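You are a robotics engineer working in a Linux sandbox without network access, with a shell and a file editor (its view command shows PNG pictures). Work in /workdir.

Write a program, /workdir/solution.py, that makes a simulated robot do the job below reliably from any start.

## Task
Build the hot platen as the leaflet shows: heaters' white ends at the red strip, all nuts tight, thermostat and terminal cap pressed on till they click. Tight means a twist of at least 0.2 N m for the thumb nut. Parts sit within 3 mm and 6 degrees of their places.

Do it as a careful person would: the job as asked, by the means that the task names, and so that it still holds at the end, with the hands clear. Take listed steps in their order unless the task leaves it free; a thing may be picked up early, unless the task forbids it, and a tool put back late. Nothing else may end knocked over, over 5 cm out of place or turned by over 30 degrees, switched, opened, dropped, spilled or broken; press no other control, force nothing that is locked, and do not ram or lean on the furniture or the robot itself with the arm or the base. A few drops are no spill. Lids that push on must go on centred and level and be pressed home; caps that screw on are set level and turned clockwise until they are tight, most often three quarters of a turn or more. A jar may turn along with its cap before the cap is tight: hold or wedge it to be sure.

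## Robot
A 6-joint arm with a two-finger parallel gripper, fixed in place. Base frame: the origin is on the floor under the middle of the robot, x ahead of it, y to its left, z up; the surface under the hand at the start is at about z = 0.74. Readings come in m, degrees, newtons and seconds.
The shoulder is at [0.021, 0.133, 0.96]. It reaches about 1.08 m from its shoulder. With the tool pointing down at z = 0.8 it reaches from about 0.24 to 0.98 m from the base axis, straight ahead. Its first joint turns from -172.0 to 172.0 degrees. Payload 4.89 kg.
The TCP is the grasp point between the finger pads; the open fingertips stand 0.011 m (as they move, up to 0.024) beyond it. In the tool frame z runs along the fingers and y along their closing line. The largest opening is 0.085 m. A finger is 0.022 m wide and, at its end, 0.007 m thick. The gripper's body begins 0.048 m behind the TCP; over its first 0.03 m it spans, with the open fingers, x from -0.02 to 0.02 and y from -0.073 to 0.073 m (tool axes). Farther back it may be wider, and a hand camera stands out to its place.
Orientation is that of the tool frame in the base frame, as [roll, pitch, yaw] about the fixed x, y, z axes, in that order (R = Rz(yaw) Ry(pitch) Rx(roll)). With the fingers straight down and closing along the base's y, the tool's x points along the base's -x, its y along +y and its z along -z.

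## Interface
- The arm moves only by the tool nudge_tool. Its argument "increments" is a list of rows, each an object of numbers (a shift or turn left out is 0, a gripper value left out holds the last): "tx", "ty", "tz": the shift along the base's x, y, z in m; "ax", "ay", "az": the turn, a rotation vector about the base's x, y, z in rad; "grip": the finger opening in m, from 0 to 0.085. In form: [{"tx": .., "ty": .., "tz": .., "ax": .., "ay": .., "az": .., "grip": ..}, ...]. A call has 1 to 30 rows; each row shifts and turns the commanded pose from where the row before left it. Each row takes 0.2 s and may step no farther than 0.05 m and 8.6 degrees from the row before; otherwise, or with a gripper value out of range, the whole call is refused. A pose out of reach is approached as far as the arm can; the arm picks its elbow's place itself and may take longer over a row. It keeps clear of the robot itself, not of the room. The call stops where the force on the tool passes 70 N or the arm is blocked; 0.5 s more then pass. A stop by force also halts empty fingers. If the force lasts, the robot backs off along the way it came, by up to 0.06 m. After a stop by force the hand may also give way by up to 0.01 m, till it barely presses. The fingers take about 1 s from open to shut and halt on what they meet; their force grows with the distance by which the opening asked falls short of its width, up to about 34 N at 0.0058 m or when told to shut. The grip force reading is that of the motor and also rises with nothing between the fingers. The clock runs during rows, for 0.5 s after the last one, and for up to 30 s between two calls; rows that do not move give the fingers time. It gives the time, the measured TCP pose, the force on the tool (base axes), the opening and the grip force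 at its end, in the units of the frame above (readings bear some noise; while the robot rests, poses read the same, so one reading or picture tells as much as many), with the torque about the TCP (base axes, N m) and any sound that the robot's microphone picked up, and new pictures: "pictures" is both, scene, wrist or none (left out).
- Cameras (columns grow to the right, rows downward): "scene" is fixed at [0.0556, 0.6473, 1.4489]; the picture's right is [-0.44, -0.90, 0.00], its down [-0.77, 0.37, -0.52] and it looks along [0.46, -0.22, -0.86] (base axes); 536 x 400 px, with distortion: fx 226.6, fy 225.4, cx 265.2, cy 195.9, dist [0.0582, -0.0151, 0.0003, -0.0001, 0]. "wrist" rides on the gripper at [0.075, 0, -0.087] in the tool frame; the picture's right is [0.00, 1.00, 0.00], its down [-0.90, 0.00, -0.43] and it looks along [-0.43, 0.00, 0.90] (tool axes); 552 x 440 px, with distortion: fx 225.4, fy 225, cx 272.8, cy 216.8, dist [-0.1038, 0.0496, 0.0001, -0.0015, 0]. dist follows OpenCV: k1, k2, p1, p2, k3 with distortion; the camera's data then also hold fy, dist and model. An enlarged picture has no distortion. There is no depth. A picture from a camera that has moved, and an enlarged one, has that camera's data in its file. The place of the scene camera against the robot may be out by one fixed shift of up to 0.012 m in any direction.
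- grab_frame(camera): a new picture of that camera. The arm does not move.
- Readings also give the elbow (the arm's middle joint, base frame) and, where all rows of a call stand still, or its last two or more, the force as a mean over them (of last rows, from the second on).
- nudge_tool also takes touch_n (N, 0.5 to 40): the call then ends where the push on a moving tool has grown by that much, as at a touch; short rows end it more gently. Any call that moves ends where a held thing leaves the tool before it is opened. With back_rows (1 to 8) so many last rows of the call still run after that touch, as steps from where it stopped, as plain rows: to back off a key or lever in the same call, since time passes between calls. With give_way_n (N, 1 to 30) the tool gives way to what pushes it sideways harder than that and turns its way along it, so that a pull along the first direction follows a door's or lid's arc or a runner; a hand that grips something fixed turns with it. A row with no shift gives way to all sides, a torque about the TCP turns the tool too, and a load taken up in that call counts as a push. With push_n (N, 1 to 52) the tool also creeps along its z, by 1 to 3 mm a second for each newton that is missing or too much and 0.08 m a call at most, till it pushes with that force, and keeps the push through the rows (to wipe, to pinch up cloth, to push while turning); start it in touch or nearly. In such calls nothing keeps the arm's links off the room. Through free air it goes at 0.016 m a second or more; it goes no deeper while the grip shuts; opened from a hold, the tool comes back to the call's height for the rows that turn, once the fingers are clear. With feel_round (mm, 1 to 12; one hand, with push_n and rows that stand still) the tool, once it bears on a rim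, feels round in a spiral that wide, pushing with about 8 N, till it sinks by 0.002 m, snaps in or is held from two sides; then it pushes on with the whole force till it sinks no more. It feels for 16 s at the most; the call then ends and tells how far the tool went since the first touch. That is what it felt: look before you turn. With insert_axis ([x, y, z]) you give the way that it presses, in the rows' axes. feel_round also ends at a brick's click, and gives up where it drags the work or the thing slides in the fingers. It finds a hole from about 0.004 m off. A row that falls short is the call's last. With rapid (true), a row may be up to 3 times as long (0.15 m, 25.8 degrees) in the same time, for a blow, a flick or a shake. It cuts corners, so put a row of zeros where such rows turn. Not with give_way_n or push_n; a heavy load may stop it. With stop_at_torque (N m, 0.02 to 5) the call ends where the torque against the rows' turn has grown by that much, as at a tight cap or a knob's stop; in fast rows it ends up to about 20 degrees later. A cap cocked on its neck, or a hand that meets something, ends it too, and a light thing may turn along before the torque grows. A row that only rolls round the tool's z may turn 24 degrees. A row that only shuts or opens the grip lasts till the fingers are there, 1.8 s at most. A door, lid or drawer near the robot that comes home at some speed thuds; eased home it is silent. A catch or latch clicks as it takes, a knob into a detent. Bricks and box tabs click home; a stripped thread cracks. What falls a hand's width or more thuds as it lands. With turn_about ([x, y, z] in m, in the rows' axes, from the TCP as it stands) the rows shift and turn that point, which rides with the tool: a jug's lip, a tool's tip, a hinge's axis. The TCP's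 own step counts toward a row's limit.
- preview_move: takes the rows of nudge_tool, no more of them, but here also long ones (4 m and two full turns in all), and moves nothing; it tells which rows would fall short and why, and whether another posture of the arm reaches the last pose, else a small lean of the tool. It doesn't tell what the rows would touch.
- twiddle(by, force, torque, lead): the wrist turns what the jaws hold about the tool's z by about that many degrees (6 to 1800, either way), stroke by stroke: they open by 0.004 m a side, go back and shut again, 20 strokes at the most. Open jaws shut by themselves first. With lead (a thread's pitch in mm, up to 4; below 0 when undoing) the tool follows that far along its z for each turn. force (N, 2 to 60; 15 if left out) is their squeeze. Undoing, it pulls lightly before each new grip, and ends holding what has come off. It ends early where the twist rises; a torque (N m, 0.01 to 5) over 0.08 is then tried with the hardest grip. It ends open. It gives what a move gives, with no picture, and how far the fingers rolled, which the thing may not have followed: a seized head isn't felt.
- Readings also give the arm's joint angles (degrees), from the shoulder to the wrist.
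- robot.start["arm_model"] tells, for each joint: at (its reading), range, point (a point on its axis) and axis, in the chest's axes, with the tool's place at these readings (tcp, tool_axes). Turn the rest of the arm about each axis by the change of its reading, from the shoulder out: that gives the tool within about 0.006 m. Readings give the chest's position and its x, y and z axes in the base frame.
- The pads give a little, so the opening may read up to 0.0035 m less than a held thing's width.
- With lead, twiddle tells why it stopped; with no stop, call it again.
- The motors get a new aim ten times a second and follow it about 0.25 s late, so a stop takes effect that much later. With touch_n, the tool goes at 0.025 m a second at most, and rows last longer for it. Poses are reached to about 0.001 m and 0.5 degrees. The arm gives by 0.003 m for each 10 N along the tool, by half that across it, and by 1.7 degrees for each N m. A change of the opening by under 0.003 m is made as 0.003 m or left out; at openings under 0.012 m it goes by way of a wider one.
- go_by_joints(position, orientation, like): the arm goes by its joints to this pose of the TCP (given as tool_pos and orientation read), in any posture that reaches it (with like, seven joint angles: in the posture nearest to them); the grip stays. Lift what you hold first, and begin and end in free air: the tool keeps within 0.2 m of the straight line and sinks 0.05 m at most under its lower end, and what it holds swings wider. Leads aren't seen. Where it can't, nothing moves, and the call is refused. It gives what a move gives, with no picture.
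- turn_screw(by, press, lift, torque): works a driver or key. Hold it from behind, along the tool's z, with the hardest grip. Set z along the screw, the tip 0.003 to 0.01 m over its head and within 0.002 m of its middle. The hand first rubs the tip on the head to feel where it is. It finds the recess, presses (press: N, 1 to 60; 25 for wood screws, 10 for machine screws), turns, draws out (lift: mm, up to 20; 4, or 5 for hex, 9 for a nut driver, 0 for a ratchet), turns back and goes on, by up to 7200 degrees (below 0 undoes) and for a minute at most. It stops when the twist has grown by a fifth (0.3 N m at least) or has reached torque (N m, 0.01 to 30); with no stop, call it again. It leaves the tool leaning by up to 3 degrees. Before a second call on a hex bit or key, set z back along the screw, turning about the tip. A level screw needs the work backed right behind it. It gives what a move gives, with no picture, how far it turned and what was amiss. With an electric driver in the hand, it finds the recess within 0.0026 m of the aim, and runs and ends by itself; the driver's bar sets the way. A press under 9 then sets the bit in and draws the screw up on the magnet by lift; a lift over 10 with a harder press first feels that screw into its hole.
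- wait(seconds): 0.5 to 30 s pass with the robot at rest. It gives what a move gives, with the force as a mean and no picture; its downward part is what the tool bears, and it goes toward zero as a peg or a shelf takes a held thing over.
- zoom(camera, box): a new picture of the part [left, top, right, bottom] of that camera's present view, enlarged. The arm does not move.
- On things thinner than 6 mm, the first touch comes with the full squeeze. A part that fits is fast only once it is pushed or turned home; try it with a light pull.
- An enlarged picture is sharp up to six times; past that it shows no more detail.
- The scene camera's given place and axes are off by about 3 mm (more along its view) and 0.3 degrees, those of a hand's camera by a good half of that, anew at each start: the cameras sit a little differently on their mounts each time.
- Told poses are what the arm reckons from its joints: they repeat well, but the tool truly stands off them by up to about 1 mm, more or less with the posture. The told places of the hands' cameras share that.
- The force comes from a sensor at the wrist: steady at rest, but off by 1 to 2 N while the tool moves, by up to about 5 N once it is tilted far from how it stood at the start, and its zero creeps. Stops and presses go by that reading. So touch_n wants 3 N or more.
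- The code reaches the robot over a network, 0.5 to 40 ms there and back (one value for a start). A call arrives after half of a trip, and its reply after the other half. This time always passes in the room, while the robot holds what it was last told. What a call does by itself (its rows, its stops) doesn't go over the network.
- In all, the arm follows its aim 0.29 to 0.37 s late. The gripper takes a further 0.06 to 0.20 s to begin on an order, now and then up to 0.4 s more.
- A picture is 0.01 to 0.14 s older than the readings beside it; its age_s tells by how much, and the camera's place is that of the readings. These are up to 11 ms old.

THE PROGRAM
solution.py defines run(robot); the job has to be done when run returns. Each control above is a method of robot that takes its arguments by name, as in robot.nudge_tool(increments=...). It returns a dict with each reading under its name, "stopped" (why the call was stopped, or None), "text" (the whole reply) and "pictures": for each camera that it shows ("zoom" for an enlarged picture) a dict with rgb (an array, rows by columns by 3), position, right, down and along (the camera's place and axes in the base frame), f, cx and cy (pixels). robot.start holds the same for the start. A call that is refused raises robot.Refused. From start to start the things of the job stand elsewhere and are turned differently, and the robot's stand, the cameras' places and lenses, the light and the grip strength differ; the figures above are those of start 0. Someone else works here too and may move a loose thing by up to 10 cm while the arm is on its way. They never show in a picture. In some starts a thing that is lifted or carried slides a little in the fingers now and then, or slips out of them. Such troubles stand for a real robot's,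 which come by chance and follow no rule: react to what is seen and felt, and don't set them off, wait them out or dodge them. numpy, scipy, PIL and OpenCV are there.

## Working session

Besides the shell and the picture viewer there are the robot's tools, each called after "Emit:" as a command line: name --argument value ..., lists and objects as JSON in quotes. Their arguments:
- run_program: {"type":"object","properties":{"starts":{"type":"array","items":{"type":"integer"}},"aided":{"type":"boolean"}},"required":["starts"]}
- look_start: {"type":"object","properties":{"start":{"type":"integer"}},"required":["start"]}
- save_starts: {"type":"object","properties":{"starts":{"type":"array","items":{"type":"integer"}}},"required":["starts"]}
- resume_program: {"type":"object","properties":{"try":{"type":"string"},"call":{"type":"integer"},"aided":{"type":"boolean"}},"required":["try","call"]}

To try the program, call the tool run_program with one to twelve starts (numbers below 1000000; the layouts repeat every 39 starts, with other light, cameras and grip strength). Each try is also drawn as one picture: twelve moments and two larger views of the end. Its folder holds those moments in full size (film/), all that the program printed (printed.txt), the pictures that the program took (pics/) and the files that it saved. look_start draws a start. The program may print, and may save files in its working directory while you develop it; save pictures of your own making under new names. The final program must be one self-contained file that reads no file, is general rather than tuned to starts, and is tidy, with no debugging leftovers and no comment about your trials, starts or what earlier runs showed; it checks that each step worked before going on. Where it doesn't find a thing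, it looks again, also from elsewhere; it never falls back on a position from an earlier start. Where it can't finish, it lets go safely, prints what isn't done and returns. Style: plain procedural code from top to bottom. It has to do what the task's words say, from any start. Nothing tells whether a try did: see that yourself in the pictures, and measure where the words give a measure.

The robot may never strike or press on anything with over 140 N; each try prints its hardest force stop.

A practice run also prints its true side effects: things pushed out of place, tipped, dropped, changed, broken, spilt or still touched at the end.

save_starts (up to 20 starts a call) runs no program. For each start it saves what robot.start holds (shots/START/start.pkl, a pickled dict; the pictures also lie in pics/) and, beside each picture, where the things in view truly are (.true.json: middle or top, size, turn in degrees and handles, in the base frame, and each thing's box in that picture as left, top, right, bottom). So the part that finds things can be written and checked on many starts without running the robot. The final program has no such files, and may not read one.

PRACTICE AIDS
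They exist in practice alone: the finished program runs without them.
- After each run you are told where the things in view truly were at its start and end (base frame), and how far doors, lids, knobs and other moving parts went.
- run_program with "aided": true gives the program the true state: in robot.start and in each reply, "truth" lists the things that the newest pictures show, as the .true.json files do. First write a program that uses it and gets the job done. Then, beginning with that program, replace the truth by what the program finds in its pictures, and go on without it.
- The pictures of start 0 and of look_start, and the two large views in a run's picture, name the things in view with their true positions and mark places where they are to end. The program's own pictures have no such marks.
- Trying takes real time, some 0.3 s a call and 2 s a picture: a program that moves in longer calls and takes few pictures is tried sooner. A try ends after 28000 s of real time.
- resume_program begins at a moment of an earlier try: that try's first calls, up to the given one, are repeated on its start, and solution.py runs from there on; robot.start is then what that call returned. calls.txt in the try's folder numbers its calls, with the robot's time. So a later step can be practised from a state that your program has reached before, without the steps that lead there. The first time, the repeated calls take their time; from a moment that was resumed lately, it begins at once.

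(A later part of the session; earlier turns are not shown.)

```bash
cd /workdir && cat src/a_*.py src/b_*.py
```

```text
"""Builds the hot platen: heaters, thermostat, sensor, bars, blocks, spacers, cover, nuts, cap."""
from itertools import product

import cv2
import numpy as np
from scipy import ndimage
from scipy.spatial.transform import Rotation

MM = 0.001
TABLE = 0.74
UP = np.array([0.0, 0.0, 1.0])
STATE = {}


# ---------------------------------------------------------------- poses (4 x 4 matrices)

def pose(position=(0, 0, 0), turn=None):
    matrix = np.eye(4)
    matrix[:3, 3] = position
    if turn is not None:
        matrix[:3, :3] = turn
    return matrix


def spin(axis, degrees):
    return Rotation.from_euler(axis, degrees, degrees=True).as_matrix()


def twist(six):
    """The pose of a shift (first three) and a rotation vector (last three)."""
    return pose(six[:3], cv2.Rodrigues(np.array(six[3:6], float))[0])


def inverse(matrix):
    return pose(-matrix[:3, :3].T @ matrix[:3, 3], matrix[:3, :3].T)


def carry(matrix, points):
    return np.asarray(points, float) @ matrix[:3, :3].T + matrix[:3, 3]


def shifted(matrix, shift):
    return pose(matrix[:3, 3] + shift, matrix[:3, :3])


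def heading(vector):
    return np.degrees(np.arctan2(vector[1], vector[0]))


def towards(degrees):
    return np.array([np.cos(np.radians(degrees)), np.sin(np.radians(degrees)), 0])


def unit(vector):
    return vector / np.linalg.norm(vector)


def angle_between(a, b):
    return np.degrees(np.arccos(np.clip(unit(a) @ unit(b), -1, 1)))


def apart(a, b):
    """The level distance between two points."""
    return np.linalg.norm((a - b)[:2])


# ---------------------------------------------------------------- shapes of the parts (given in mm)

def ring(radius, z, x=0, y=0):
    turn = np.linspace(0, 2 * np.pi, 48, endpoint=False)
    return np.stack([x + radius * np.cos(turn), y + radius * np.sin(turn), np.full(48, z)], 1) * MM


def barrel(radius, low, high, fillet=0, x=0, y=0):
    """An upright cylinder whose top edge is rounded."""
    top = [ring(radius - fillet * (1 - np.cos(a)), high - fillet * (1 - np.sin(a)), x, y)
           for a in np.linspace(0, np.pi / 2, 4 if fillet else 1)]
    return np.vstack([ring(radius, low, x, y)] + top)


def cuboid(xs, ys, zs):
    return np.array([(x, y, z) for x in xs for y in ys for z in zs], float) * MM


def rod(radius, start, end):
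    """A cylinder along x."""
    return barrel(radius, start, end) @ spin("y", 90).T


STANDING, LYING, UPSIDE_DOWN = (0, 50), (50, 130), (130, 181)
# Weights of red, green and blue by which the inside of a shape is higher than the outside.
BRIGHT, DARK, WARM, LEAFY = (0.7, 0.3, 0), (-0.5, -0.5, 0), (1, 0, -1), (0, 1, -1)
REDDER, GREENER, COOL = (1, -0.5, -0.5), (-0.5, 1, -0.5), (-1, 0.5, 0.5)
# Tints: the logs of red/green and blue/green, less those of the table.
RED, GREEN, TEAL, BRASS, YELLOW = (1.1, -0.17), (-0.5, -0.52), (-0.37, -0.07), (0.37, -0.82), (0.2, -1.1)
STEEL, WHITE, COPPER, PALE_GREEN, WOOD = (0.18, -0.15), (0.15, -0.11), (0.6, -0.6), (0.06, -0.39), (0.35, -0.46)


def shape(points, colour, tilts=(0, 181), beyond=(UP, -99), blur=0.1):
    """A convex outline that shows at these tilts of its part, and beyond a plane (normal, distance).

    Colour None takes any edge; blur is how much wider or narrower the outline may seem.
    """
    return {"points": points, "colour": colour, "tilts": tilts, "beyond": beyond, "blur": blur * MM}


def holed_slab(half_width, top, colour):
    holes = [shape(ring(3.9, top, x=x), tuple(-c for c in colour), STANDING) for x in (-72, 72)]
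    return holes + [shape(cuboid((-80.8, 80.8), (-half_width, half_width), (top,)), colour, STANDING),
                    shape(cuboid((-80.8, 80.8), (half_width,), (0, top)), colour, LYING)]


def moved_up(shapes, height):
    return [dict(s, points=s["points"] + UP * height * MM) for s in shapes]


STUDS = [(-72, 52), (72, -52), (72, 52), (-72, -52)]
SOCKET, POST, TERMINAL = (0, -20), (0, 20), (0, 55)

# A part's origin is the middle of its foot, with z up. The base's y points to the red strip, the cover's y to its
# terminal. A heater's origin is its middle, and its x points to the white end.
SHAPES = {
    "base": [shape(cuboid((-84.5, 84.5), (-74.7, 74.7), (16,)), BRIGHT),
             shape(cuboid((-57.6, 57.6), (68.8, 73.8), (16, 23)), REDDER),
             shape(barrel(7.4, 16, 28, 0, *SOCKET), WARM), shape(ring(3.3, 28, *SOCKET), DARK)]
    + [shape(barrel(3, 29, 78, 0.7, x, y), None, beyond=(UP, 32)) for x, y in STUDS],
    "heater": [shape(rod(6.2, 49, 64.7), BRIGHT, blur=0.3), shape(rod(6.2, -64.7, -50), None, beyond=((-1, 0, 0), 64)),
               shape(rod(6.2, -64.7, 64.7), STEEL, blur=0.5)],
    "thermostat": [shape(barrel(8, 7, 18.2, 1.8), REDDER), shape(barrel(7, 0, 7), None, (50, 181))],
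    "sensor": [shape(barrel(6.5, 11, 29, 1.6), GREENER), shape(barrel(3, 0, 11), None, (50, 181))],
    "bar": holed_slab(8.9, 10, WARM),
    "block": holed_slab(18.9, 12, LEAFY),
    "spacer": [shape(ring(8, 14), BRIGHT, STANDING), shape(ring(3.5, 14), DARK, STANDING),
               shape(barrel(8, 0, 14), WARM)],
    "cover": [shape(cuboid((-89.8, 89.8), (-79.9, 79.9), (27,)), BRIGHT), shape(barrel(16.8, 27, 55, 1.9), COOL),
              shape(barrel(6.7, 32, 40, 0.8, *TERMINAL), WARM)] + [shape(ring(3.9, 27, x, y), DARK) for x, y in STUDS],
    "nut": [shape(barrel(12.7, 5, 15), WARM), shape(ring(3.3, 15), DARK, STANDING),
            shape(ring(3.3, 0), DARK, UPSIDE_DOWN), shape(barrel(7, 0, 5), None, (50, 181))],
    "cap": [shape(barrel(11.9, 0, 18, 2.7), DARK)],
}
ROUND = ("thermostat", "sensor", "spacer", "nut", "cap")
LONG = ("heater", "bar", "block")

# The patch by which a part is spotted: its tint, how far that may be off, its middle, its half length and width.
PATCHES = {
    "base": (RED, 0.55, (0, 71.3, 20), (57, 3)),
    "heater": (STEEL, 0.12, (0, 0, 0), (63, 5)),
    "thermostat": (RED, 0.55, (0, 0, 13), (7, 7)),
    "sensor": (GREEN, 0.4, (0, 0, 20), (6, 6)),
    "bar": (COPPER, 0.17, (0, 0, 5), (79, 8)),
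    "block": (PALE_GREEN, 0.15, (0, 0, 6), (79, 18)),
    "spacer": (WHITE, 0.11, (0, 0, 7), (7, 7)),
    "cover": (TEAL, 0.2, (0, 0, 43), (16, 16)),
    "nut": (BRASS, 0.25, (0, 0, 10), (11, 11)),
    "cap": (WHITE, 0.2, (0, 0, 9), (11, 11)),
}

# Each part's width between the fingers and the height of its grip point.
GRIPS = {"heater": (12.3, 1), "thermostat": (15.8, 13), "sensor": (12.8, 22), "bar": (18, 7), "block": (38, 8),
         "spacer": (15.6, 8), "cover": (34, 40), "nut": (25, 11), "cap": (23.8, 10)}

# The leaflet's steps in their order, with the seats on the base (x, y, z, turn).
SEATS = {
    "heater": [(x, 0, 22.2, 90) for x in (-17.6, 17.6, -46.8, 46.8)],
    "thermostat": [(*POST, 26, 0)],
    "sensor": [(*SOCKET, 17, 0)],
    "bar": [(0, y, 28.6, 0) for y in (52, -52)],
    "block": [(0, y, 38.8, 0) for y in (52, -52)],
    "spacer": [(x, y, 51, 0) for x, y in STUDS],
    "cover": [(0, 0, 41, 0)],
    "nut": [(x, y, 68, 0) for x, y in STUDS],
    "cap": [(*TERMINAL, 73, 0)],
}
# How far over its seat a part first meets what it goes on to, and below what height it has found its way.
ENTRIES = {"heater": (10, 2), "thermostat": (7, 4), "sensor": (11, 2), "bar": (50, 2), "block": (40, 2),
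           "spacer": (28, 2), "cover": (13, 2), "nut": (11, 7.5), "cap": (9, 6)}
PEGS = {"spacer": shape(barrel(3, 0, 27, 0.7), None, beyond=(UP, 3)),
        "nut": shape(barrel(3, 0, 10, 0.7), None, beyond=(UP, 2)), "cap": shape(barrel(6.7, 0, 8, 0.8), WARM)}
CLICKING = ("thermostat", "cap")
NUT_TORQUE = 0.3

# What the hand has to keep clear of on the bare base.
BASE_SOLIDS = ([cuboid((-85, 85), (-75, 75), (16,)), ring(7.4, 28, *SOCKET), ring(8, 26, *POST), ring(3, 32, *POST)]
               + [cuboid((-58, 58), (31 * side, 74 * side), (25,)) for side in (-1, 1)]
               + [ring(6, 79, x, y) for x, y in STUDS])


def width_of(kind):
    return GRIPS[kind][0] * MM


def points_of(kind):
    return np.vstack([s["points"] for s in SHAPES[kind]] + [[(0, 0, 0)]])


def patch_middle(kind):
    return np.array(PATCHES[kind][2]) * MM


def tilt_of(place):
    return angle_between(place[:3, 2], UP)


def finger_reach(opening):
    """How far the fingertips stand beyond the TCP."""
    return np.interp(opening, [0, 0.016, 0.03, 0.04, 0.05, 0.07, 0.085], [24.2, 24.4, 24, 22.9, 21.3, 16.5, 11.1]) * MM


def hand_pieces(opening):
    """Convex pieces that cover the fingers, their links and the gripper's body, in the tool frame."""
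    half, tip = opening / 2 / MM, finger_reach(opening) / MM
    pieces = [cuboid((-20, 20), (-45, 45), (-75, -47))]
    for side in (np.array([1, 1, 1]), np.array([1, -1, 1])):
        pieces.append(cuboid((-11, 11), (half + 0.3, half + 7.5), (tip - 38, tip)) * side)
        pieces.append(np.vstack([cuboid((-8, 8), (half + 5, half + 12), (tip - 3,)),
                                 cuboid((-8, 8), (half + 5, half + 17), (tip - 15, tip - 40))]) * side)
        pieces.append(np.vstack([cuboid((-19, 19), (half + 2, half + 19), (tip - 32,)),
                                 cuboid((-19, 19), (min(half + 2, 8), half + 40), (-47,))]) * side)
    return pieces
```

```bash
cd /workdir && cat src/c_*.py src/d_*.py src/e_*.py
```

```text
# ---------------------------------------------------------------- pictures and model fits

def camera_pose(view):
    return view["told"] @ twist(STATE["mount_error"])


def project(view, points, camera=None):
    local = carry(inverse(camera_pose(view) if camera is None else camera), points)
    return view["centre"] + view["f"] * local[..., :2] / np.maximum(local[..., 2:], 0.005)


def on_level(view, pixels, height):
    """Where the rays through these pixels meet the level plane at that height."""
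    camera = camera_pose(view)
    flat = (np.asarray(pixels, float) - view["centre"]) / view["f"]
    rays = np.concatenate([flat, np.ones(flat.shape[:-1] + (1,))], -1) @ camera[:3, :3].T
    return camera[:3, 3] + rays * (height - camera[2, 3]) / np.minimum(rays[..., 2:], -0.05)


def pixels_per_metre(view, point):
    return view["f"] / max(carry(inverse(camera_pose(view)), point)[2], 0.02)


def sample(image, pixels):
    grid = np.asarray(pixels, np.float32).reshape(len(pixels), -1, 2)
    values = cv2.remap(image, grid, None, cv2.INTER_LINEAR, borderMode=cv2.BORDER_REPLICATE)
    return values.reshape(np.shape(pixels)[:-1] + image.shape[2:])


def in_sight(view, pixels):
    """Which pixels lie in the picture and are not behind the hand."""
    height, width = view["clear"].shape
    u, v = np.round(pixels[..., 0]).astype(int), np.round(pixels[..., 1]).astype(int)
    inside = (u >= 1) & (u < width - 1) & (v >= 1) & (v < height - 1)
    return inside & view["clear"][np.clip(v, 0, height - 1), np.clip(u, 0, width - 1)]


def outline(view, place, points):
    """Evenly spread model points on the outline of a convex shape, with the outward normals in the picture."""
    flat = project(view, carry(place, points))
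    order = cv2.convexHull(flat.astype(np.float32), returnPoints=False)[:, 0]
    order = np.append(order, order[0])
    steps = np.diff(flat[order], axis=0)
    lengths = np.maximum(np.linalg.norm(steps, axis=1), 1e-6)
    run = np.append(0, np.cumsum(lengths))
    count = int(np.clip(run[-1] / 3, 12, 120))
    at = (np.arange(count) + 0.5) * run[-1] / count
    side = np.searchsorted(run, at) - 1
    share = ((at - run[side]) / lengths[side])[:, None]
    found = points[order[side]] * (1 - share) + points[order[side + 1]] * share
    normals = steps[side][:, ::-1] * [1, -1] / lengths[side, None]
    return found, normals


def log_colours(image):
    """Logs of red/green, blue/green and green."""
    logs = np.log(image + 8)
    return np.stack([logs[..., 0] - logs[..., 1], logs[..., 2] - logs[..., 1], logs[..., 1]], -1)


def edge_strength(profiles, colour):
    """How much each step along these outward profiles looks like leaving a shape of that colour."""
    def slope(values):
        return ndimage.gaussian_filter1d(values, 1.2, axis=1, order=1, mode="nearest")

    if colour is None:
        return np.linalg.norm(slope(profiles), axis=2)
    if len(colour) == 3:
        return -slope(profiles) @ np.array(colour, float)
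    unlike = np.linalg.norm(log_colours(profiles)[..., :2] - STATE["table_tint"] - colour, axis=2)
    return 60 * slope(np.minimum(unlike / np.linalg.norm(colour), 1.2)) + 0.2 * np.linalg.norm(slope(profiles), axis=2)


def find_edges(view, place, shape, reach):
    """Looks across a shape's outline, reach metres either way, for the edge that the shape should make."""
    points, normals = outline(view, place, shape["points"])
    pixels = project(view, carry(place, points))
    seen = in_sight(view, pixels) & (points @ shape["beyond"][0] > shape["beyond"][1] * MM)
    points, normals, pixels = points[seen], normals[seen], pixels[seen]
    if not len(points):
        return None
    scale = pixels_per_metre(view, carry(place, points.mean(0)))
    half = max(reach * scale, 2.0)
    step = max(half / 8, 0.5)
    offsets = np.arange(-np.ceil(half / step) - 3, np.ceil(half / step) + 4) * step
    across = pixels[:, None] + offsets[None, :, None] * normals[:, None]
    along = normals[:, None, ::-1] * [1, -1]
    profile = sum(sample(view["image"], across + k * along) for k in (-1, 0, 1)) / 3
    strength = edge_strength(profile, shape["colour"]) * max(3.0, 3.0 / step)
    strength[~in_sight(view, across)] = 0
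    peak = (strength[:, 1:-1] >= strength[:, :-2]) & (strength[:, 1:-1] > strength[:, 2:])
    merit = np.where(peak, np.sqrt(np.maximum(strength[:, 1:-1], 0)), 0) * np.exp(-0.5 * (offsets[1:-1] / half) ** 2)
    best = np.argmax(merit, axis=1) + 1
    rows = np.arange(len(best))
    left, mid, right = strength[rows, best - 1], strength[rows, best], strength[rows, best + 1]
    fine = np.clip(0.5 * (left - right) / np.minimum(left - 2 * mid + right, -1e-6), -1, 1)
    targets = pixels + (offsets[best] + fine * step)[:, None] * normals
    weights = np.where(merit[rows, best - 1] > 0, np.clip((mid - 3) / 10, 0, 1), 0)
    return {"view": view, "points": points, "normals": normals, "targets": targets, "weights": weights, "scale": scale,
            "blur": shape["blur"] * scale}


def edge_errors(edges, place, mount_error):
    """How far each found edge lies from the model's, in pixels."""
    cameras = {id(e["view"]): e["view"]["told"] @ twist(mount_error) for e in edges}
    return np.concatenate([
        np.sum((project(e["view"], carry(place, e["points"]), cameras[id(e["view"])]) - e["targets"]) * e["normals"], 1)
        for e in edges])


def fit(views, shapes, guess, freedom, reaches=(3, 1.5, 0.7, 0.5), calibrate=False):
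    """Moves a model from a guessed pose onto the edges in the pictures.

    freedom gives the likely error of the guess in the model's axes (three shifts in mm, three turns in degrees),
    reaches the width of each round's search in mm. With calibrate, the camera's mount is fitted too.
    Returns the pose and the share of the outlines that the pictures bear out.
    """
    spread = np.maximum(np.r_[np.array(freedom[:3]) * MM, np.radians(freedom[3:])], 1e-7)
    state = np.zeros(6)
    if calibrate:
        spread = np.r_[spread, [3 * MM] * 3, np.radians([0.3] * 3)]
        state = np.r_[state, STATE["mount_error"]]
    shapes = [s for s in shapes if s["tilts"][0] <= tilt_of(guess) < s["tilts"][1]]
    score = 0.0
    for reach in reaches:
        place = guess @ twist(state)
        edges = [find_edges(view, place, shape, reach * MM) for view in views for shape in shapes]
        edges = [e for e in edges if e]
        if not edges:
            return guess, 0.0
        counts = [len(e["weights"]) for e in edges]
        weights = np.concatenate([e["weights"] for e in edges])
        scales = np.repeat([e["scale"] for e in edges], counts)
        blurs = np.repeat(np.diag([e["blur"] for e in edges]), counts, axis=0)
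        slack = np.maximum(0.35 * reach * MM * scales, 0.6)

        def errors_at(x):
            return edge_errors(edges, guess @ twist(x), x[6:] if calibrate else STATE["mount_error"])

        errors = errors_at(state)
        slopes = np.stack([(errors_at(state + 1e-5 * axis) - errors) / 1e-5 for axis in np.eye(len(state))], 1)
        slopes = np.hstack([slopes, blurs])
        unknowns, priors = np.r_[state, np.zeros(len(edges))], np.r_[spread, np.ones(len(edges))] ** -2
        for _ in range(4):
            trust = weights / (1 + (errors / slack) ** 2) ** 2 / (2 * slack) ** 2
            normal = slopes.T @ (slopes * trust[:, None]) + np.diag(priors)
            unknowns = unknowns - np.linalg.solve(normal, slopes.T @ (trust * errors) + unknowns * priors)
            state = unknowns[:len(spread)]
            errors = errors_at(state) + blurs @ unknowns[len(spread):]
        if calibrate:
            STATE["mount_error"] = state[6:].copy()
        score = np.sum(weights * (np.abs(errors) < np.maximum(0.4 * MM * scales, 0.9))) / max(len(weights), 30)
    return guess @ twist(state), score


def told_pose(picture):
    axes = np.stack([picture["right"], picture["down"], picture["along"]], 1)
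    return pose(picture["position"], Rotation.from_matrix(axes).as_matrix())


def make_view(picture):
    return {"told": told_pose(picture), "f": picture["f"], "centre": np.array([picture["cx"], picture["cy"]]),
            "image": picture["rgb"].astype(np.float32)}


def make_wrist_view(picture, opening):
    """A view that also holds the tool's pose and the pixels that the hand leaves clear."""
    view = make_view(picture)
    view["tool"] = view["told"] @ inverse(STATE["mount"])
    hand = np.zeros(picture["rgb"].shape[:2], np.uint8)
    for piece in hand_pieces(opening):
        cv2.fillConvexPoly(hand, cv2.convexHull(project(view, carry(view["tool"], piece)).astype(np.int32)), 1)
    view["clear"] = hand == 0
    return view


# ---------------------------------------------------------------- spotting parts

CELL = 0.002


def bluest_colour(view):
    colours = log_colours(cv2.blur(view["image"], (5, 5)))[view["clear"]]
    blue = colours[:, 1] - colours[:, 0]
    return np.median(colours[(blue > np.percentile(blue, 75)) & (colours[:, 2] > np.log(60))], axis=0)


def grid_round(point, half):
    steps = np.arange(-half, half, CELL)
    return np.stack(np.meshgrid(point[0] + steps, point[1] + steps, [TABLE + 0.008]), -1)[:, :, 0]


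def top_view(view, point, half=0.2):
    """The picture laid on the table round a point, in colours against the table's."""
    spots = grid_round(point, half)
    pixels = project(view, spots)
    smooth = cv2.GaussianBlur(view["image"], (0, 0), 0.4 * CELL * pixels_per_metre(view, point))
    colours = log_colours(sample(smooth, pixels))
    tint = colours[..., :2] - STATE["table_tint"]
    seen = in_sight(view, pixels)
    bare = seen & (np.linalg.norm(tint, axis=2) < 0.09)
    shade = colours[..., 2] - np.median(colours[..., 2][bare if bare.sum() > 200 else ...])
    return {"view": view, "middle": point, "spots": spots, "tint": tint, "shade": shade, "seen": seen,
            "bare": bare & (shade > -0.6)}


def likeness(tints, tint, tolerance):
    return np.clip(2.5 - 2 * np.linalg.norm(tints - tint, axis=-1) / tolerance, 0, 1)


def stencil(half_length, half_width, angle, gap, band):
    """An even weight over the cells that lie between gap and gap + band outside a patch (mm, degrees)."""
    size = int((half_length + half_width / 3 + gap + band) * MM / CELL) + 1
    x, y = np.meshgrid(*[np.arange(-size, size + 1) * CELL / MM] * 2)
    along, across = np.abs(np.tensordot(spin("z", -angle)[:2, :2], [x, y], 1))
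    outside = np.maximum(along - half_length, across - half_width)
    if half_length == half_width:
        outside = np.hypot(x, y) - half_width
    cells = ((outside > gap) & (outside <= gap + band)).astype(np.float32)
    return cells / cells.sum()


def patches(top, kind):
    """Places in a top view whose colour and size are a part's, the best first: (strength, spot, heading)."""
    tint, tolerance, _, size = PATCHES[kind]
    alike = (likeness(top["tint"], tint, tolerance) * top["seen"]).astype(np.float32)
    if kind == "cap":
        alike *= np.clip(-4 * top["shade"] - 1.6, 0, 1)
    angles = [0] if size[0] == size[1] else np.arange(0, 180, 4)
    answers = []
    for angle in angles:
        inside = cv2.filter2D(alike, -1, stencil(*size, angle, -20, 20), borderType=cv2.BORDER_CONSTANT)
        around = cv2.filter2D(alike, -1, stencil(*size, angle, 5, 7), borderType=cv2.BORDER_CONSTANT)
        answers.append(inside - 1.5 * around)
    best, turns = np.max(answers, axis=0), np.argmax(answers, axis=0)
    found = []
    while best.max() > 0.3 and len(found) < 6:
        cell = np.unravel_index(np.argmax(best), best.shape)
        spot, angle = top["spots"][cell], angles[turns[cell]]
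        local = np.abs((top["spots"] - spot) @ spin("z", angle)) / MM
        near = (local[..., 0] < size[0] + 6) & (local[..., 1] < size[1] + 6)
        if len(angles) == 1:
            spot = np.average(top["spots"][near], axis=0, weights=alike[near])
        found.append((best[cell], spot, angle))
        best[near] = 0
    return found


def bare_share(top, spot, kind):
    """How much of a spot's surroundings is bare table; next to none round a drawing on the leaflet."""
    distance = np.linalg.norm(top["spots"] - spot, axis=2)
    inner, outer = (0.02, 0.04) if kind in ROUND else (0.04, 0.13)
    around = (distance > inner) & (distance < outer) & top["seen"]
    return np.sum(top["bare"] & around) / max(around.sum(), 1)


def cover_heading(view, knob):
    """The heading of the cover's x, told by its brass terminal and the yellow sign opposite."""
    smooth = cv2.blur(view["image"], (3, 3))
    support = 0
    for tint, radii, depth in ((BRASS, (49, 55, 61), -6), (YELLOW, (-42, -50, -58), -16)):
        pixels = project(view, np.stack([ring(radius, depth) for radius in radii]) + knob)
        tints = log_colours(sample(smooth, pixels))[..., :2] - STATE["table_tint"]
        support += np.sum(likeness(tints, tint, 0.22) * in_sight(view, pixels), axis=0)
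    return heading(ring(1, 0)[np.argmax(ndimage.gaussian_filter1d(support, 1, mode="wrap"))]) - 90


def covered_by(top, kind, place):
    """The cells of a top view in which a part shows."""
    cells = np.zeros(top["seen"].shape, np.uint8)
    corner = top["spots"][0, 0]
    shadow = on_level(top["view"], project(top["view"], carry(place, points_of(kind))), corner[2])
    cv2.fillConvexPoly(cells, cv2.convexHull(np.int32((shadow - corner)[:, :2] / CELL + 0.5)), 1)
    return top["seen"] & ndimage.binary_dilation(cells, iterations=2)


def lowest(kind, place):
    return carry(place, points_of(kind))[:, 2].min() - TABLE


def white_end(views, place):
    """How much more a heater brightens towards the end that should be white than towards the other."""
    steps = []
    for side in (1, -1):
        spots = np.stack([cuboid(side * (x + np.arange(-3, 4)), (-3, 0, 3), (2,)) for x in (57, 38)])
        shown = [(view, project(view, carry(place, spots))) for view in views]
        levels = [np.median(log_colours(sample(view["image"], pixels))[..., 2], axis=1)
                  for view, pixels in shown if in_sight(view, pixels).all()]
        steps.append(np.mean([end - inner for end, inner in levels] or [0.17]))
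    return np.clip(steps[0] - steps[1], -0.3, 0.3)


def identify(views, kind, middle, angle):
    """Tries the ways in which a part can rest with its patch at middle. Returns the best pose and its score."""
    if kind == "cover":
        angle = cover_heading(views[0], middle)
    turns = [spin("z", angle)]
    if kind in ("base", "heater"):
        turns.append(spin("z", angle + 180))
    elif kind in LONG:
        turns.append(spin("xz", [90, angle]))
    elif kind in ROUND:
        turns += [spin("yz", [90, lie]) for lie in range(0, 180 if kind == "spacer" else 360, 30)]
        turns += [spin("x", 180)] * (kind != "spacer")
    reaches = {"cover": (12, 8, 5), "base": (9, 6), "block": (6,), "bar": (5,)}.get(kind, ()) + (4, 2.5, 1.5, 0.7)
    best = None, 0.0
    for turn in turns:
        guess = pose(middle - turn @ patch_middle(kind), turn)
        lying = kind in ROUND and abs(turn[2, 2]) < 0.5
        freedom = (4, 4, 4, 15 if lying else 1, 6 if lying or kind == "heater" else 1, 0 if kind in ROUND else 4)
        place, score = fit(views, SHAPES[kind], guess, freedom, reaches)
        score += 0.5 * white_end(views, place) if kind == "heater" else -0.12 * (turn[2, 2] < 0.5)
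        if score > best[1] and (len(views) == 1 or lowest(kind, place) > -4 * MM):
            best = place, score
        if best[1] > 0.8 and kind not in ("base", "heater"):
            break
    return best
```

```bash
cd /workdir && cat src/f_*.py src/g_*.py
```

```text
# ---------------------------------------------------------------- the arm and the hand's camera

def take_in(reply):
    """Keeps the readings of a reply and hands it on."""
    STATE["tool"] = pose(reply["tool_pos"], spin("xyz", reply["orientation"]))
    STATE["opening"], STATE["lift"] = reply["gripper_width"], reply["force"][2]
    STATE["clicked"] |= any(sound in str(reply.get("heard")) for sound in ("snap", "click"))
    return reply


def call(name, **arguments):
    """Runs a control that ends where it likes. Returns why it stopped."""
    reply = take_in(getattr(STATE["robot"], name)(**arguments))
    STATE["aim"] = STATE["tool"]
    return reply["stopped"] or ""


def radius_of(point):
    return np.linalg.norm((point - STATE["shoulder"])[:2])


def bearing_of(point):
    return heading(point - STATE["shoulder"])


def wrist_for(position, down):
    """For a TCP and its z: the way from the first wrist joint to the second, that joint's height, the spare reach."""
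    wrist = position - 0.242 * down - STATE["shoulder"]
    plane = spin("z", heading(wrist) - np.degrees(np.arcsin(min(0.1333 / np.linalg.norm(wrist[:2]), 1))))
    outward = unit(np.cross(down, plane[:, 1]))
    first = wrist - 0.0997 * outward
    return outward, first[2] + STATE["shoulder"][2], 0.817 - np.linalg.norm((first @ plane)[[0, 2]])


def last_joint(tool):
    outward = wrist_for(tool[:3, 3], tool[:3, 2])[0]
    return np.degrees(np.arctan2(np.cross(tool[:3, 0], outward) @ tool[:3, 2], -outward @ tool[:3, 0]))


def with_last_joint(position, down, degrees):
    outward = wrist_for(position, down)[0]
    x = np.sin(np.radians(degrees)) * np.cross(outward, down) - np.cos(np.radians(degrees)) * outward
    return pose(position, np.stack([x, np.cross(down, x), down], 1))


def within_reach(tool):
    _, height, spare = wrist_for(tool[:3, 3], tool[:3, 2])
    return spare > 0.009 and height > TABLE + 0.11 and abs(last_joint(tool)) < 166


def drawn_in(tool):
    """The pose itself, or drawn towards the robot till the arm reaches it."""
    while wrist_for(tool[:3, 3], tool[:3, 2])[2] < 0.004 and radius_of(tool[:3, 3]) > 0.5:
        tool = shifted(tool, -0.003 * towards(bearing_of(tool[:3, 3])))
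    return tool


def route(start, end):
    """The goals that lead to end without winding the last joint past its stop."""
    first, last = last_joint(start), last_joint(end)
    count = int(abs(last - first) // 60) + 1
    between = [(start * (1 - share) + end * share, first + (last - first) * share)
               for share in np.arange(1, count) / count]
    return [drawn_in(with_last_joint(mix[:3, 3], unit(mix[:3, 2]), joint)) for mix, joint in between] + [end]


def difference(start, end):
    """The shift and the turn, in the base's axes, that lead from one pose to another."""
    return np.r_[end[:3, 3] - start[:3, 3], Rotation.from_matrix(end[:3, :3] @ start[:3, :3].T).as_rotvec()]


def changed(tool, change):
    return pose(tool[:3, 3] + change[:3], twist(change)[:3, :3] @ tool[:3, :3])


def rows_between(start, end, step):
    change = difference(start, end)
    count = int(max(np.linalg.norm(change[:3]) / step, np.degrees(np.linalg.norm(change[3:])) / 8.4)) + 1
    return [dict(zip(("tx", "ty", "tz", "ax", "ay", "az"), map(float, change / count))) for _ in range(count)]


def move(*goals, step=0.045, grip=None, **options):
    """Goes through the goals in straight lines. Returns why it stopped early, or an empty text."""
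    rows, start = [], STATE["aim"]
    for goal in goals:
        for end in route(start, goal):
            rows += rows_between(start, end, step)
            start = end
    if grip is not None:
        rows[min(3, len(rows) - 1)]["grip"] = float(grip)
    rows += [{}] * (0 if options else 2)
    for first in range(0, len(rows), 30):
        stopped = call("nudge_tool", increments=rows[first:first + 30], **options)
        if stopped:
            return stopped
    miss = difference(goals[-1], STATE["tool"])
    if np.linalg.norm(miss[:3]) > 4 * MM:
        return "fell short"
    STATE["aim"] = changed(goals[-1], 0.3 * miss)
    return ""


def rise(height, **options):
    return move(drawn_in(shifted(STATE["aim"], height * UP)), step=0.02, **options)


def travel(goal, grip=None):
    """Goes to a goal by a height at which the hand and what it holds clear the platen."""
    ends = STATE["aim"], goal
    hanging = np.vstack([STATE["load"], cuboid((-11, 11), (-50, 50), (25,))])
    height = TABLE + (0.092 if free_seats("cover") else 0.108) - min(np.min(hanging @ end[2, :3]) for end in ends)
    goals = [shifted(end, max(height - end[2, 3], 0) * UP) for end in ends]
    return move(*map(drawn_in, goals + [goal]), grip=grip)


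def settle(goal, points):
    """Corrects the arm's small misses till these points of the tool stand where the goal wants them."""
    for _ in range(4):
        if np.abs(carry(goal, points) - carry(STATE["tool"], points))[:, :2].max() < 0.3 * MM:
            return
        aim = changed(STATE["aim"], 0.6 * difference(STATE["tool"], goal))
        if move(shifted(aim, 0.003 * UP), aim):
            return


def push(newtons, **options):
    """Pushes straight down with that force, and eases off again."""
    resting = STATE["lift"]
    call("nudge_tool", increments=[{}] * 3, push_n=newtons, insert_axis=[0, 0, -1], **options)
    for _ in range(4):
        if STATE["lift"] - resting < 2.5:
            return
        call("nudge_tool", increments=[{"tz": 0.25 * MM * (STATE["lift"] - resting)}])


def set_grip(opening):
    take_in(STATE["robot"].nudge_tool(increments=[{"grip": float(opening)}]))


def tool_turn(yaw, lean=0):
    """Fingers down with the camera looking towards yaw; lean tips the fingers that way."""
    return spin("yz", [-lean, yaw]) @ np.diag([-1.0, 1.0, -1.0])


def lens_pixels(points):
    """Where points show in the wrist camera's whole picture."""
    lens = STATE["lens"]
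    local = carry(inverse(STATE["tool"] @ STATE["mount"] @ twist(STATE["mount_error"])), points)
    flat = np.clip(local[:, :2] / np.maximum(local[:, 2:], 0.005), -1.5, 1.5)
    squared = np.sum(flat ** 2, 1, keepdims=True)
    bent = flat * (1 + lens["dist"][0] * squared + lens["dist"][1] * squared ** 2)
    return bent * lens["f"] + [lens["cx"], lens["cy"]]


def look(points, margin):
    """A picture by the wrist camera, enlarged to these points and a margin round them."""
    size = np.array(STATE["lens"]["rgb"].shape[1::-1], float)
    corners = (np.reshape(points, (-1, 1, 3)) + cuboid(*[(-1, 1)] * 3) / MM * margin).reshape(-1, 3)
    pixels = np.clip(lens_pixels(corners), 0, size)
    span = size * np.clip(np.max(np.ptp(pixels, axis=0) / size), 1 / 6, 1)
    low = np.clip((pixels.min(0) + pixels.max(0) - span) / 2, 0, size - span)
    reply = STATE["robot"].zoom(camera="wrist", box=[int(round(edge)) for edge in (*low, *(low + span))])
    view = make_wrist_view(reply["pictures"]["zoom"], STATE["opening"])
    STATE["tool"] = view["tool"]
    return view


# ---------------------------------------------------------------- looking for the base and the parts

def table_bearings(picture):
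    """The bearings between which the fixed camera sees the blue table within reach."""
    view = make_view(picture)
    colours = log_colours(cv2.GaussianBlur(view["image"], (0, 0), 1.5))
    spots = on_level(view, np.stack(np.meshgrid(*map(np.arange, colours.shape[1::-1])), -1), TABLE) - STATE["shoulder"]
    radius = np.hypot(spots[..., 0], spots[..., 1])
    blue = colours[..., 1] - colours[..., 0]
    table = ndimage.binary_opening((radius > 0.5) & (radius < 1.1) & (blue > np.median(blue) + 0.15))
    if not table.any():
        return bearing_of(STATE["tool"][:3, 3]) + np.array([-50, 50])
    labels = ndimage.label(table)[0]
    sizes = np.bincount(labels.ravel(), table.ravel())
    tint = np.median(colours[labels == np.argmax(sizes)], axis=0)[:2]
    table &= (sizes[labels] > 0.15 * sizes.max()) & (np.linalg.norm(colours[..., :2] - tint, axis=2) < 0.07)
    return np.percentile(heading(spots[table].T), [1, 99])


def stand_over(point, height=0.31, aside=0, across=None):
    """Puts the camera that high over a point, short of the leaflet, and aside (across that heading, if given)."""
    bearing = bearing_of(point)
    yaw = bearing + (90 if last_joint(STATE["tool"]) < 0 else -90)
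    way = towards(yaw if across is None else across + 90)
    way *= -np.sign(way @ (towards(yaw) + towards(bearing)))
    eye = STATE["shoulder"] + min(radius_of(point), 0.78) * towards(bearing) + aside * way
    eye[2] = TABLE + height
    turn = tool_turn(yaw, -10)
    travel(pose(eye - turn @ STATE["mount"][:3, 3], turn), grip=None if len(STATE["load"]) else 0.085)


def overview(point):
    stand_over(point)
    return look(carry(pose(point, spin("z", bearing_of(point))), cuboid((-190, 190), (-160, 160), (0,))), 0)


def survey(radii, spare):
    """Takes pictures of the whole table, along arcs of these radii that end spare degrees beyond its ends."""
    low, high = STATE["bearings"] + [-spare, spare]
    bearings = np.linspace(low, high, int((high - low) / 14) + 2)
    points, views = [], []
    for radius in radii:
        if abs(bearing_of(STATE["tool"][:3, 3]) - bearings[0]) > abs(high - low) / 2:
            bearings = bearings[::-1]
        for bearing in bearings:
            points.append(STATE["shoulder"] * [1, 1, 0] + radius * towards(bearing) + TABLE * UP)
            views.append(overview(points[-1]))
    STATE.setdefault("table_tint", np.median([bluest_colour(view)[:2] for view in views], axis=0))
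    STATE["survey"] = [top_view(view, point, 0.26) for view, point in zip(views, points)]


def seat_pose(seat):
    return STATE["base"] @ pose(np.array(seat[:3]) * MM, spin("z", seat[3]))


def free_seats(kind):
    return [seat for seat in SEATS[kind] if (kind, seat) not in STATE["placed"]]


def over_platen(points):
    local = np.abs(carry(inverse(STATE["base"]), points))
    return (local[..., 0] < 0.095) & (local[..., 1] < 0.085)


def patch_point(top, spot, kind):
    """Follows the ray to a patch in a top view till it meets the platen or the table."""
    view = top["view"]
    pixel = project(view, spot)
    lift = max(patch_middle(kind)[2], 0.012)
    if kind != "base":
        ground = ground_round(spot)
        for height in np.arange(0.1, 0, -0.002):
            point = on_level(view, pixel, TABLE + height + (lift if kind == "cover" else 0.008))
            if heights_at(ground, point[None])[0, 0] >= height:
                return point
    return on_level(view, pixel, TABLE + lift)


def built_in(kind, top, spot):
    """Whether a patch belongs to the base or to a part that is already in its seat."""
    if kind == "base":
        return False
    own = [carry(seat_pose(seat), patch_middle(other)) for other, seat in STATE["placed"] if other == kind]
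    if kind == "nut":
        own.append(carry(STATE["base"], np.array((*TERMINAL, 77)) * MM))
    view = top["view"]
    return any(apart(on_level(view, project(view, spot), point[2]), point) < 0.01 for point in own)


def sightings(tops, kind):
    """The loose parts of a kind in these top views, the likeliest first: (middle, heading)."""
    marks = [(*patch, top) for top in tops for patch in patches(top, kind)]
    found = []
    for _, spot, angle, top in sorted(marks, key=lambda mark: -mark[0])[:24]:
        middle = patch_point(top, spot, kind)
        if any(apart(middle, other) < 0.015 for other, _ in found) or built_in(kind, top, spot):
            continue
        real = bare_share(top, spot, kind) > 0.2 or (kind != "base" and over_platen(middle))
        if real and identify([top["view"]], kind, middle, angle)[1] > 0.4:
            found.append((middle, angle))
    return found


def crossing(rays):
    """The point nearest to some lines, each given by two points."""
    across = [np.eye(3) - np.outer(unit(b - a), unit(b - a)) for a, b in rays]
    return np.linalg.solve(sum(across), sum(m @ a for m, (a, _) in zip(across, rays)))


def laid_flat(kind, place):
    """Takes the small errors out of the measured pose of a thing that stands on the table."""
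    if kind == "heater" or tilt_of(place) > 8 or abs(place[2, 3] - TABLE) > 3 * MM:
        return place
    return pose([*place[:2, 3], TABLE], spin("z", heading(place[:3, 0])))


def inspect(kind, point):
    """Looks for a part at and round a point, and measures it from two sides. Returns its pose and the top views."""
    for last in (False, True):
        wide = top_view(overview(point), point)
        seen = sorted(sightings([wide], kind), key=lambda sighting: apart(sighting[0], point))
        if last or not seen or apart(seen[0][0], point) < 0.04:
            break
        point = seen[0][0]
    STATE["leads"] += [m for m, _ in seen[1:] if all(apart(m, lead) > 0.015 for lead in STATE["leads"])]
    for middle, angle in seen[:2]:
        stand_over(middle, 0.225, 0.08, angle if kind in LONG else None)
        ends = [middle + side * PATCHES[kind][3][0] * MM * towards(angle) for side in (-1, 1)]
        close = top_view(look(ends, {"base": 0.14, "cover": 0.11}.get(kind, 0.035)), point)
        eyes = [camera_pose(top["view"])[:3, 3] for top in (wide, close)]
        guesses = [crossing([(eyes[0], middle), (eyes[1], spot)]) for _, spot, _ in patches(close, kind)]
        guesses = sorted((g for g in guesses if np.linalg.norm(g - middle) < 0.03),
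                         key=lambda g: np.linalg.norm(g - middle))
        views = [wide["view"], close["view"]]
        place, score = max((identify(views, kind, guess, angle) for guess in guesses[:1] + [middle]),
                           key=lambda result: result[1])
        if score > 0.42:
            return laid_flat(kind, place), [wide, close]
    return None


def search(kind):
    """Finds a loose part: where it was last seen, else on the platen, else by looking over the table again."""
    for radii, spare in (((0.6, 0.92), -3), ((0.48, 0.75, 1.0), 10), (None, None)):
        if kind != "base":
            STATE["leads"].append(STATE["base"][:3, 3])
        for _ in range(10):
            found = STATE["leads"] and inspect(kind, STATE["leads"].pop(0))
            if found:
                return found
        if radii:
            survey(radii, spare)
            STATE["leads"] = [middle for middle, _ in sightings(STATE["survey"], kind)]
    return None


def calibrate():
    """Looks at the base from four sides, and fits its pose together with the camera's mount."""
    middle = carry(STATE["base"], [0, 0, 0.03])
    views = []
    for yaw, lean in ((90, 0), (0, -20), (0, 20), (-90, 0))[::1 if last_joint(STATE["tool"]) < 0 else -1]:
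        turn = tool_turn(bearing_of(middle) + yaw, lean)
        sight = turn @ STATE["mount"][:3, :3] @ spin("x", 10)[:, 2]
        travel(pose(middle - 0.25 * sight - turn @ STATE["mount"][:3, 3], turn))
        views.append(look(carry(STATE["base"], points_of("base")), 0.008))
    reaches = (7, 5, 3, 2, 1, 0.7, 0.5)
    STATE["base"], score = fit(views, SHAPES["base"], STATE["base"], (5, 5, 1.5, 0, 0, 3), reaches, calibrate=True)
    return score > 0.45


def find_base():
    for _ in range(3):
        STATE["mount_error"] = np.zeros(6)
        STATE["leads"] = [middle for middle, _ in sightings(STATE["survey"], "base")]
        found = search("base")
        if not found:
            return False
        STATE["base"] = pose([*found[0][:2, 3], TABLE], spin("z", heading(found[0][:3, 0])))
        if calibrate():
            return True
    return False


def platen_shapes():
    """The outlines by which the platen shows as it is now."""
    if not free_seats("cover"):
        return moved_up(SHAPES["cover"], SEATS["cover"][0][2])
    stack = max([32] + [seat[2] + 13 for kind, seat in STATE["placed"] if kind in ("bar", "block")])
    return [dict(s, beyond=(UP, stack)) if s["colour"] is None else s for s in SHAPES["base"]]


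def track_base():
    """Measures the platen afresh from where the hand is, since it slides easily. Tells whether it was there."""
    shapes = platen_shapes()
    view = look(carry(STATE["base"], np.vstack([s["points"] for s in shapes])), 0.004)
    place, score = max((fit([view], shapes, STATE["base"], freedom, reaches) for freedom, reaches in (
        ((1, 1, 0, 0, 0, 0.5), (1.5, 1, 0.7, 0.5)), ((4, 4, 0, 0, 0, 2), (4, 2.5, 1.5, 0.7, 0.5)),
        ((10, 10, 0, 0, 0, 6), (14, 10, 6, 4, 2, 1, 0.5)))), key=lambda result: result[1])
    if score > 0.25:
        STATE["base"] = place
    return score > 0.25


def recover_base():
    """Finds the platen again, by its red strip or its knob if it has been moved far."""
    stand_over(STATE["base"][:3, 3], 0.27, 0.04)
    if track_base():
        return True
    kind, height = ("base", 0) if free_seats("cover") else ("cover", SEATS["cover"][0][2] * MM)
    top = top_view(overview(STATE["base"][:3, 3]), STATE["base"][:3, 3], 0.26)
    view = top["view"]
    middles = [(on_level(view, project(view, spot), TABLE + height + patch_middle(kind)[2]), angle)
               for _, spot, angle in patches(top, kind)]
    place, score = max([identify([view], kind, *middle) for middle in middles] + [(None, 0)], key=lambda r: r[1])
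    if score < 0.3:
        return False
    STATE["base"] = pose([*place[:2, 3], STATE["base"][2, 3]], spin("z", heading(place[:3, 0])))
    stand_over(STATE["base"][:3, 3], 0.27, 0.04)
    return track_base()
```

```bash
cd /workdir && cat src/h_*.py
```

```text
# ---------------------------------------------------------------- choosing where and how to grip and to let go

def clutter(tops, kind, place):
    """Heights for all but the part itself that these top views show: flat things, small things, and big ones."""
    wide = tops[0]
    taken = wide["seen"] & ~over_platen(wide["spots"])
    for top in tops:
        taken &= ~(top["bare"] | covered_by(top, kind, place))
    taken = ndimage.binary_opening(taken, np.ones((2, 2)))
    depth = ndimage.distance_transform_edt(taken | ~wide["seen"]) * CELL
    big = (depth > 0.07) & taken
    flat = np.max([likeness(wide["tint"], tint, 0.2) for tint in (WOOD, COPPER, PALE_GREEN)], axis=0) > 0.5
    heights = np.where(flat, 0.011, 0.02) * taken
    if big.any():
        heights = np.maximum(heights, 2 * depth * taken * (ndimage.distance_transform_edt(~big) * CELL < 0.08))
    return heights


def ground_round(point, loose=None):
    """Height maps round a point, a cell to the mm: the platen, loose things, and both with a margin."""
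    corner = point[:2] - 0.2
    firm = np.zeros((400, 400), np.float32)
    solids = [carry(STATE["base"], solid) for solid in BASE_SOLIDS]
    solids += [carry(seat_pose(seat), s["points"] * (1, 0.5 if kind == "heater" else 1, 1))
               for kind, seat in STATE["placed"] for s in SHAPES[kind]]
    for solid in sorted(solids, key=lambda points: points[:, 2].max()):
        cells = cv2.convexHull(np.int32((solid[:, :2] - corner) / MM + 0.5))
        cv2.fillConvexPoly(firm, cells, solid[:, 2].max() - TABLE)
    loose = np.zeros_like(firm) if loose is None else cv2.resize(np.float32(loose), (400, 400), interpolation=0)
    near = cv2.dilate(np.maximum(firm, loose), cv2.getStructuringElement(cv2.MORPH_ELLIPSE, (11, 11)))
    return {"corner": corner, "layers": np.pad(np.stack([firm, loose, near], -1), ((1, 1), (1, 1), (0, 0)))}


def heights_at(ground, points):
    cells = np.clip(np.int32((points[:, :2] - ground["corner"]) / MM + 1.5), 0, 401)
    return ground["layers"][cells[:, 1], cells[:, 0]]


def hand_points(opening):
    """Points all over the hand, its camera and the wrist, in the tool frame."""
    pieces = hand_pieces(opening) + [cuboid((45, 98), (-30, 30), (-120, -80)), cuboid((-36, 36), (-36, 36), (-280, -85))]
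    shares = np.arange(4)[:, None] / 6
    points = [(piece[:, None, None] * shares + piece[None, :, None] * (1 - shares)).reshape(-1, 3) for piece in pieces]
    return np.unique(np.round(np.vstack(points), 4), axis=0)


def crowding(tool, hand, ground):
    """What it costs to have the hand there: endless if it meets the table or the platen."""
    points = carry(tool, hand)
    depths = heights_at(ground, points) - (points[:, 2:] - TABLE)
    if depths[:, 0].max() > MM:
        return np.inf
    return np.sum(np.clip(depths[:, 1:] / 0.004, 0, 1) * [1, 0.05])


def lean_of(tool):
    return angle_between(tool[:3, 2], -UP)


def grasps(kind, place):
    """The tool poses that grip a part where it lies, each with a cost for leaning or being off its middle."""
    if kind in LONG or LYING[0] < tilt_of(place) < LYING[1]:
        yaws = heading(place[:3, 0 if kind in LONG else 2]) + np.array([0, 180])
    else:
        yaws = range(0, 360, 15)
    rolls = (0, -4, 4, -8, 8) if kind in LONG else (0,)
    offsets = (0, -8, 8, -16, 16, -24, 24, -32, 32, -42, 42) if kind in LONG else (0, -3, 3, -6, 6)
    tips = cuboid((-11, 11), np.array([-1, 1]) * (GRIPS[kind][0] / 2 + 11), (5,))
    found = []
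    for yaw, lean, roll in product(yaws, (0, -5, 5, -10, 10, -20, 20, -30, 30, -45, 45, -55, -62), rolls):
        turn = tool_turn(yaw, lean) @ spin("x", roll)
        for offset in offsets:
            spot = carry(place, GRIPS[kind][1] * MM * UP) + offset * MM * towards(yaw)
            spot[2] = max(spot[2], TABLE + 0.0017 - np.min(tips @ turn[2]))
            tool = pose(spot - turn[:, 2] * (finger_reach(width_of(kind)) - 0.005), turn)
            found.append((0.08 * abs(lean) + 0.6 * abs(roll) + 5 * abs(offset) / offsets[-1], tool))
    return sorted(found, key=lambda grasp: grasp[0])


def as_gripped(kind, held):
    """A part's pose in the tool frame once the pads have centred it and turned it square to them."""
    position = held[:3, 3] * [1, 0, 1]
    if kind == "cover":
        return pose(position, held[:3, :3])
    axis = unit(held[:3, 0 if kind in LONG else 2] * [1, 0, 1])
    side = np.array([0, -np.sign(axis[0]) or 1, 0])
    if kind in LONG:
        return pose(position, np.stack([axis, side, np.cross(axis, side)], 1))
    return pose(position, np.stack([np.cross(side, axis), side, axis], 1))


def plan_release(kind, held, start, targets, ground):
    """The best of the tool poses that put a held part at one of the targets: (cost, target's number, pose)."""
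    turns = range(0, 360, 15) if kind in ROUND else (0, 180) if kind in ("bar", "block") else (0,)
    best = np.inf, None, None
    for number, target in enumerate(targets):
        for turn in turns:
            tool = target @ pose(turn=spin("z", turn)) @ inverse(held)
            cost = 0.5 * number + 0.1 * lean_of(tool)
            if cost < best[0] and lean_of(tool) < 65 and within_reach(tool):
                cost += abs(last_joint(tool)) / 150 + abs(last_joint(tool) - last_joint(start)) / 200
                cost += 15 * apart(carry(tool, STATE["mount"][:3, 3]), np.mean(targets, axis=0)[:3, 3])
                if cost < best[0]:
                    best = min(best, (cost + crowding(tool, STATE["hands"][kind], ground), number, tool),
                               key=lambda plan: plan[0])
    return best


def plan_grasp(kind, place, ground, targets, target_ground):
    """The best grasp from which the part can be put at one of the targets: (cost, pose)."""
    best = np.inf, None
    for cost, tool in grasps(kind, place):
        if cost >= best[0]:
            break
        cost += 20 * sum(np.abs(difference(tool, other) / ([0.006] * 3 + [0.4] * 3)).max() < 1
                         for other in STATE["failed"])
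        if cost < best[0] and within_reach(tool):
            cost += abs(last_joint(tool)) / 100 + crowding(tool, STATE["hands"][kind], ground)
            if cost < best[0]:
                cost += plan_release(kind, as_gripped(kind, inverse(tool) @ place), tool, targets, target_ground)[0]
                if cost < best[0]:
                    best = cost, tool
    return best


def resting_places(kind, place):
    """Looks for bare table near a part and well within reach. Returns the poses in which it could rest there."""
    point = place[:3, 3]
    stand_over(point)
    top = top_view(look(point, 0.5), point, 0.36)
    angle = heading(place[:3, 0]) if kind == "cover" else bearing_of(point) + 90
    room = stencil(*((90, 80) if kind == "cover" else PATCHES[kind][3]), angle, -99, 99 + 25)
    free = top["bare"] | ndimage.binary_dilation(covered_by(top, kind, place), iterations=2)
    taken = cv2.filter2D(np.float32(~free), -1, room, borderType=cv2.BORDER_REPLICATE)
    radius = np.linalg.norm((top["spots"] - STATE["shoulder"])[..., :2], axis=2)
    cost = 20 * taken + np.linalg.norm(top["spots"] - point, axis=2) + 20 * np.maximum(radius - 0.87, 0)
    spot = top["spots"][np.unravel_index(np.argmin(cost), cost.shape)]
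    turns = [spin("z", angle), spin("z", angle + 180)][:2 if kind == "heater" else 1]
    if kind in ROUND:
        lying = [spin("yz", [90, angle])]
        turns = lying if kind == "sensor" else turns + lying * (tilt_of(place) > LYING[1])
    places = [pose(spot - turn @ patch_middle(kind), turn) for turn in turns]
    return [shifted(rest, -lowest(kind, rest) * UP) for rest in places]


def plan_shove(kind, place, ground, way, length, height):
    """The best stroke of the shut fingers that moves a long part along a level way: (cost, first pose, last pose)."""
    points = carry(place, points_of(kind))
    middle = carry(place, patch_middle(kind))
    behind = middle + (np.min((points - middle) @ way) - 0.012) * way
    hand, best = hand_points(0), (np.inf, None, None)
    for swing, lean, side in product((0, -8, 8, -16, 16, 90, -90, 180), (0, -20, -45, -55), (0, -4, 4, -8, 8)):
        turn = tool_turn(heading(way) + swing, lean)
        tips = cuboid((-11, 11), (-7, 7), (24,)) @ turn.T
        spot = behind + side * MM * np.cross(UP, way) - np.max(tips @ way) * way
        spot[2] = TABLE + height - tips[:, 2].min()
        stroke = [pose(spot + share * (length + 0.012) * way, turn) for share in np.linspace(0, 1, 5)]
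        cost = 0.08 * abs(lean) + 0.3 * abs(side)
        if cost < best[0] and within_reach(stroke[0]) and within_reach(stroke[-1]):
            cost += abs(last_joint(stroke[0])) / 100 + sum(crowding(tool, hand, ground) for tool in stroke)
            best = min(best, (cost, stroke[0], stroke[-1]), key=lambda plan: plan[0])
    return best
```

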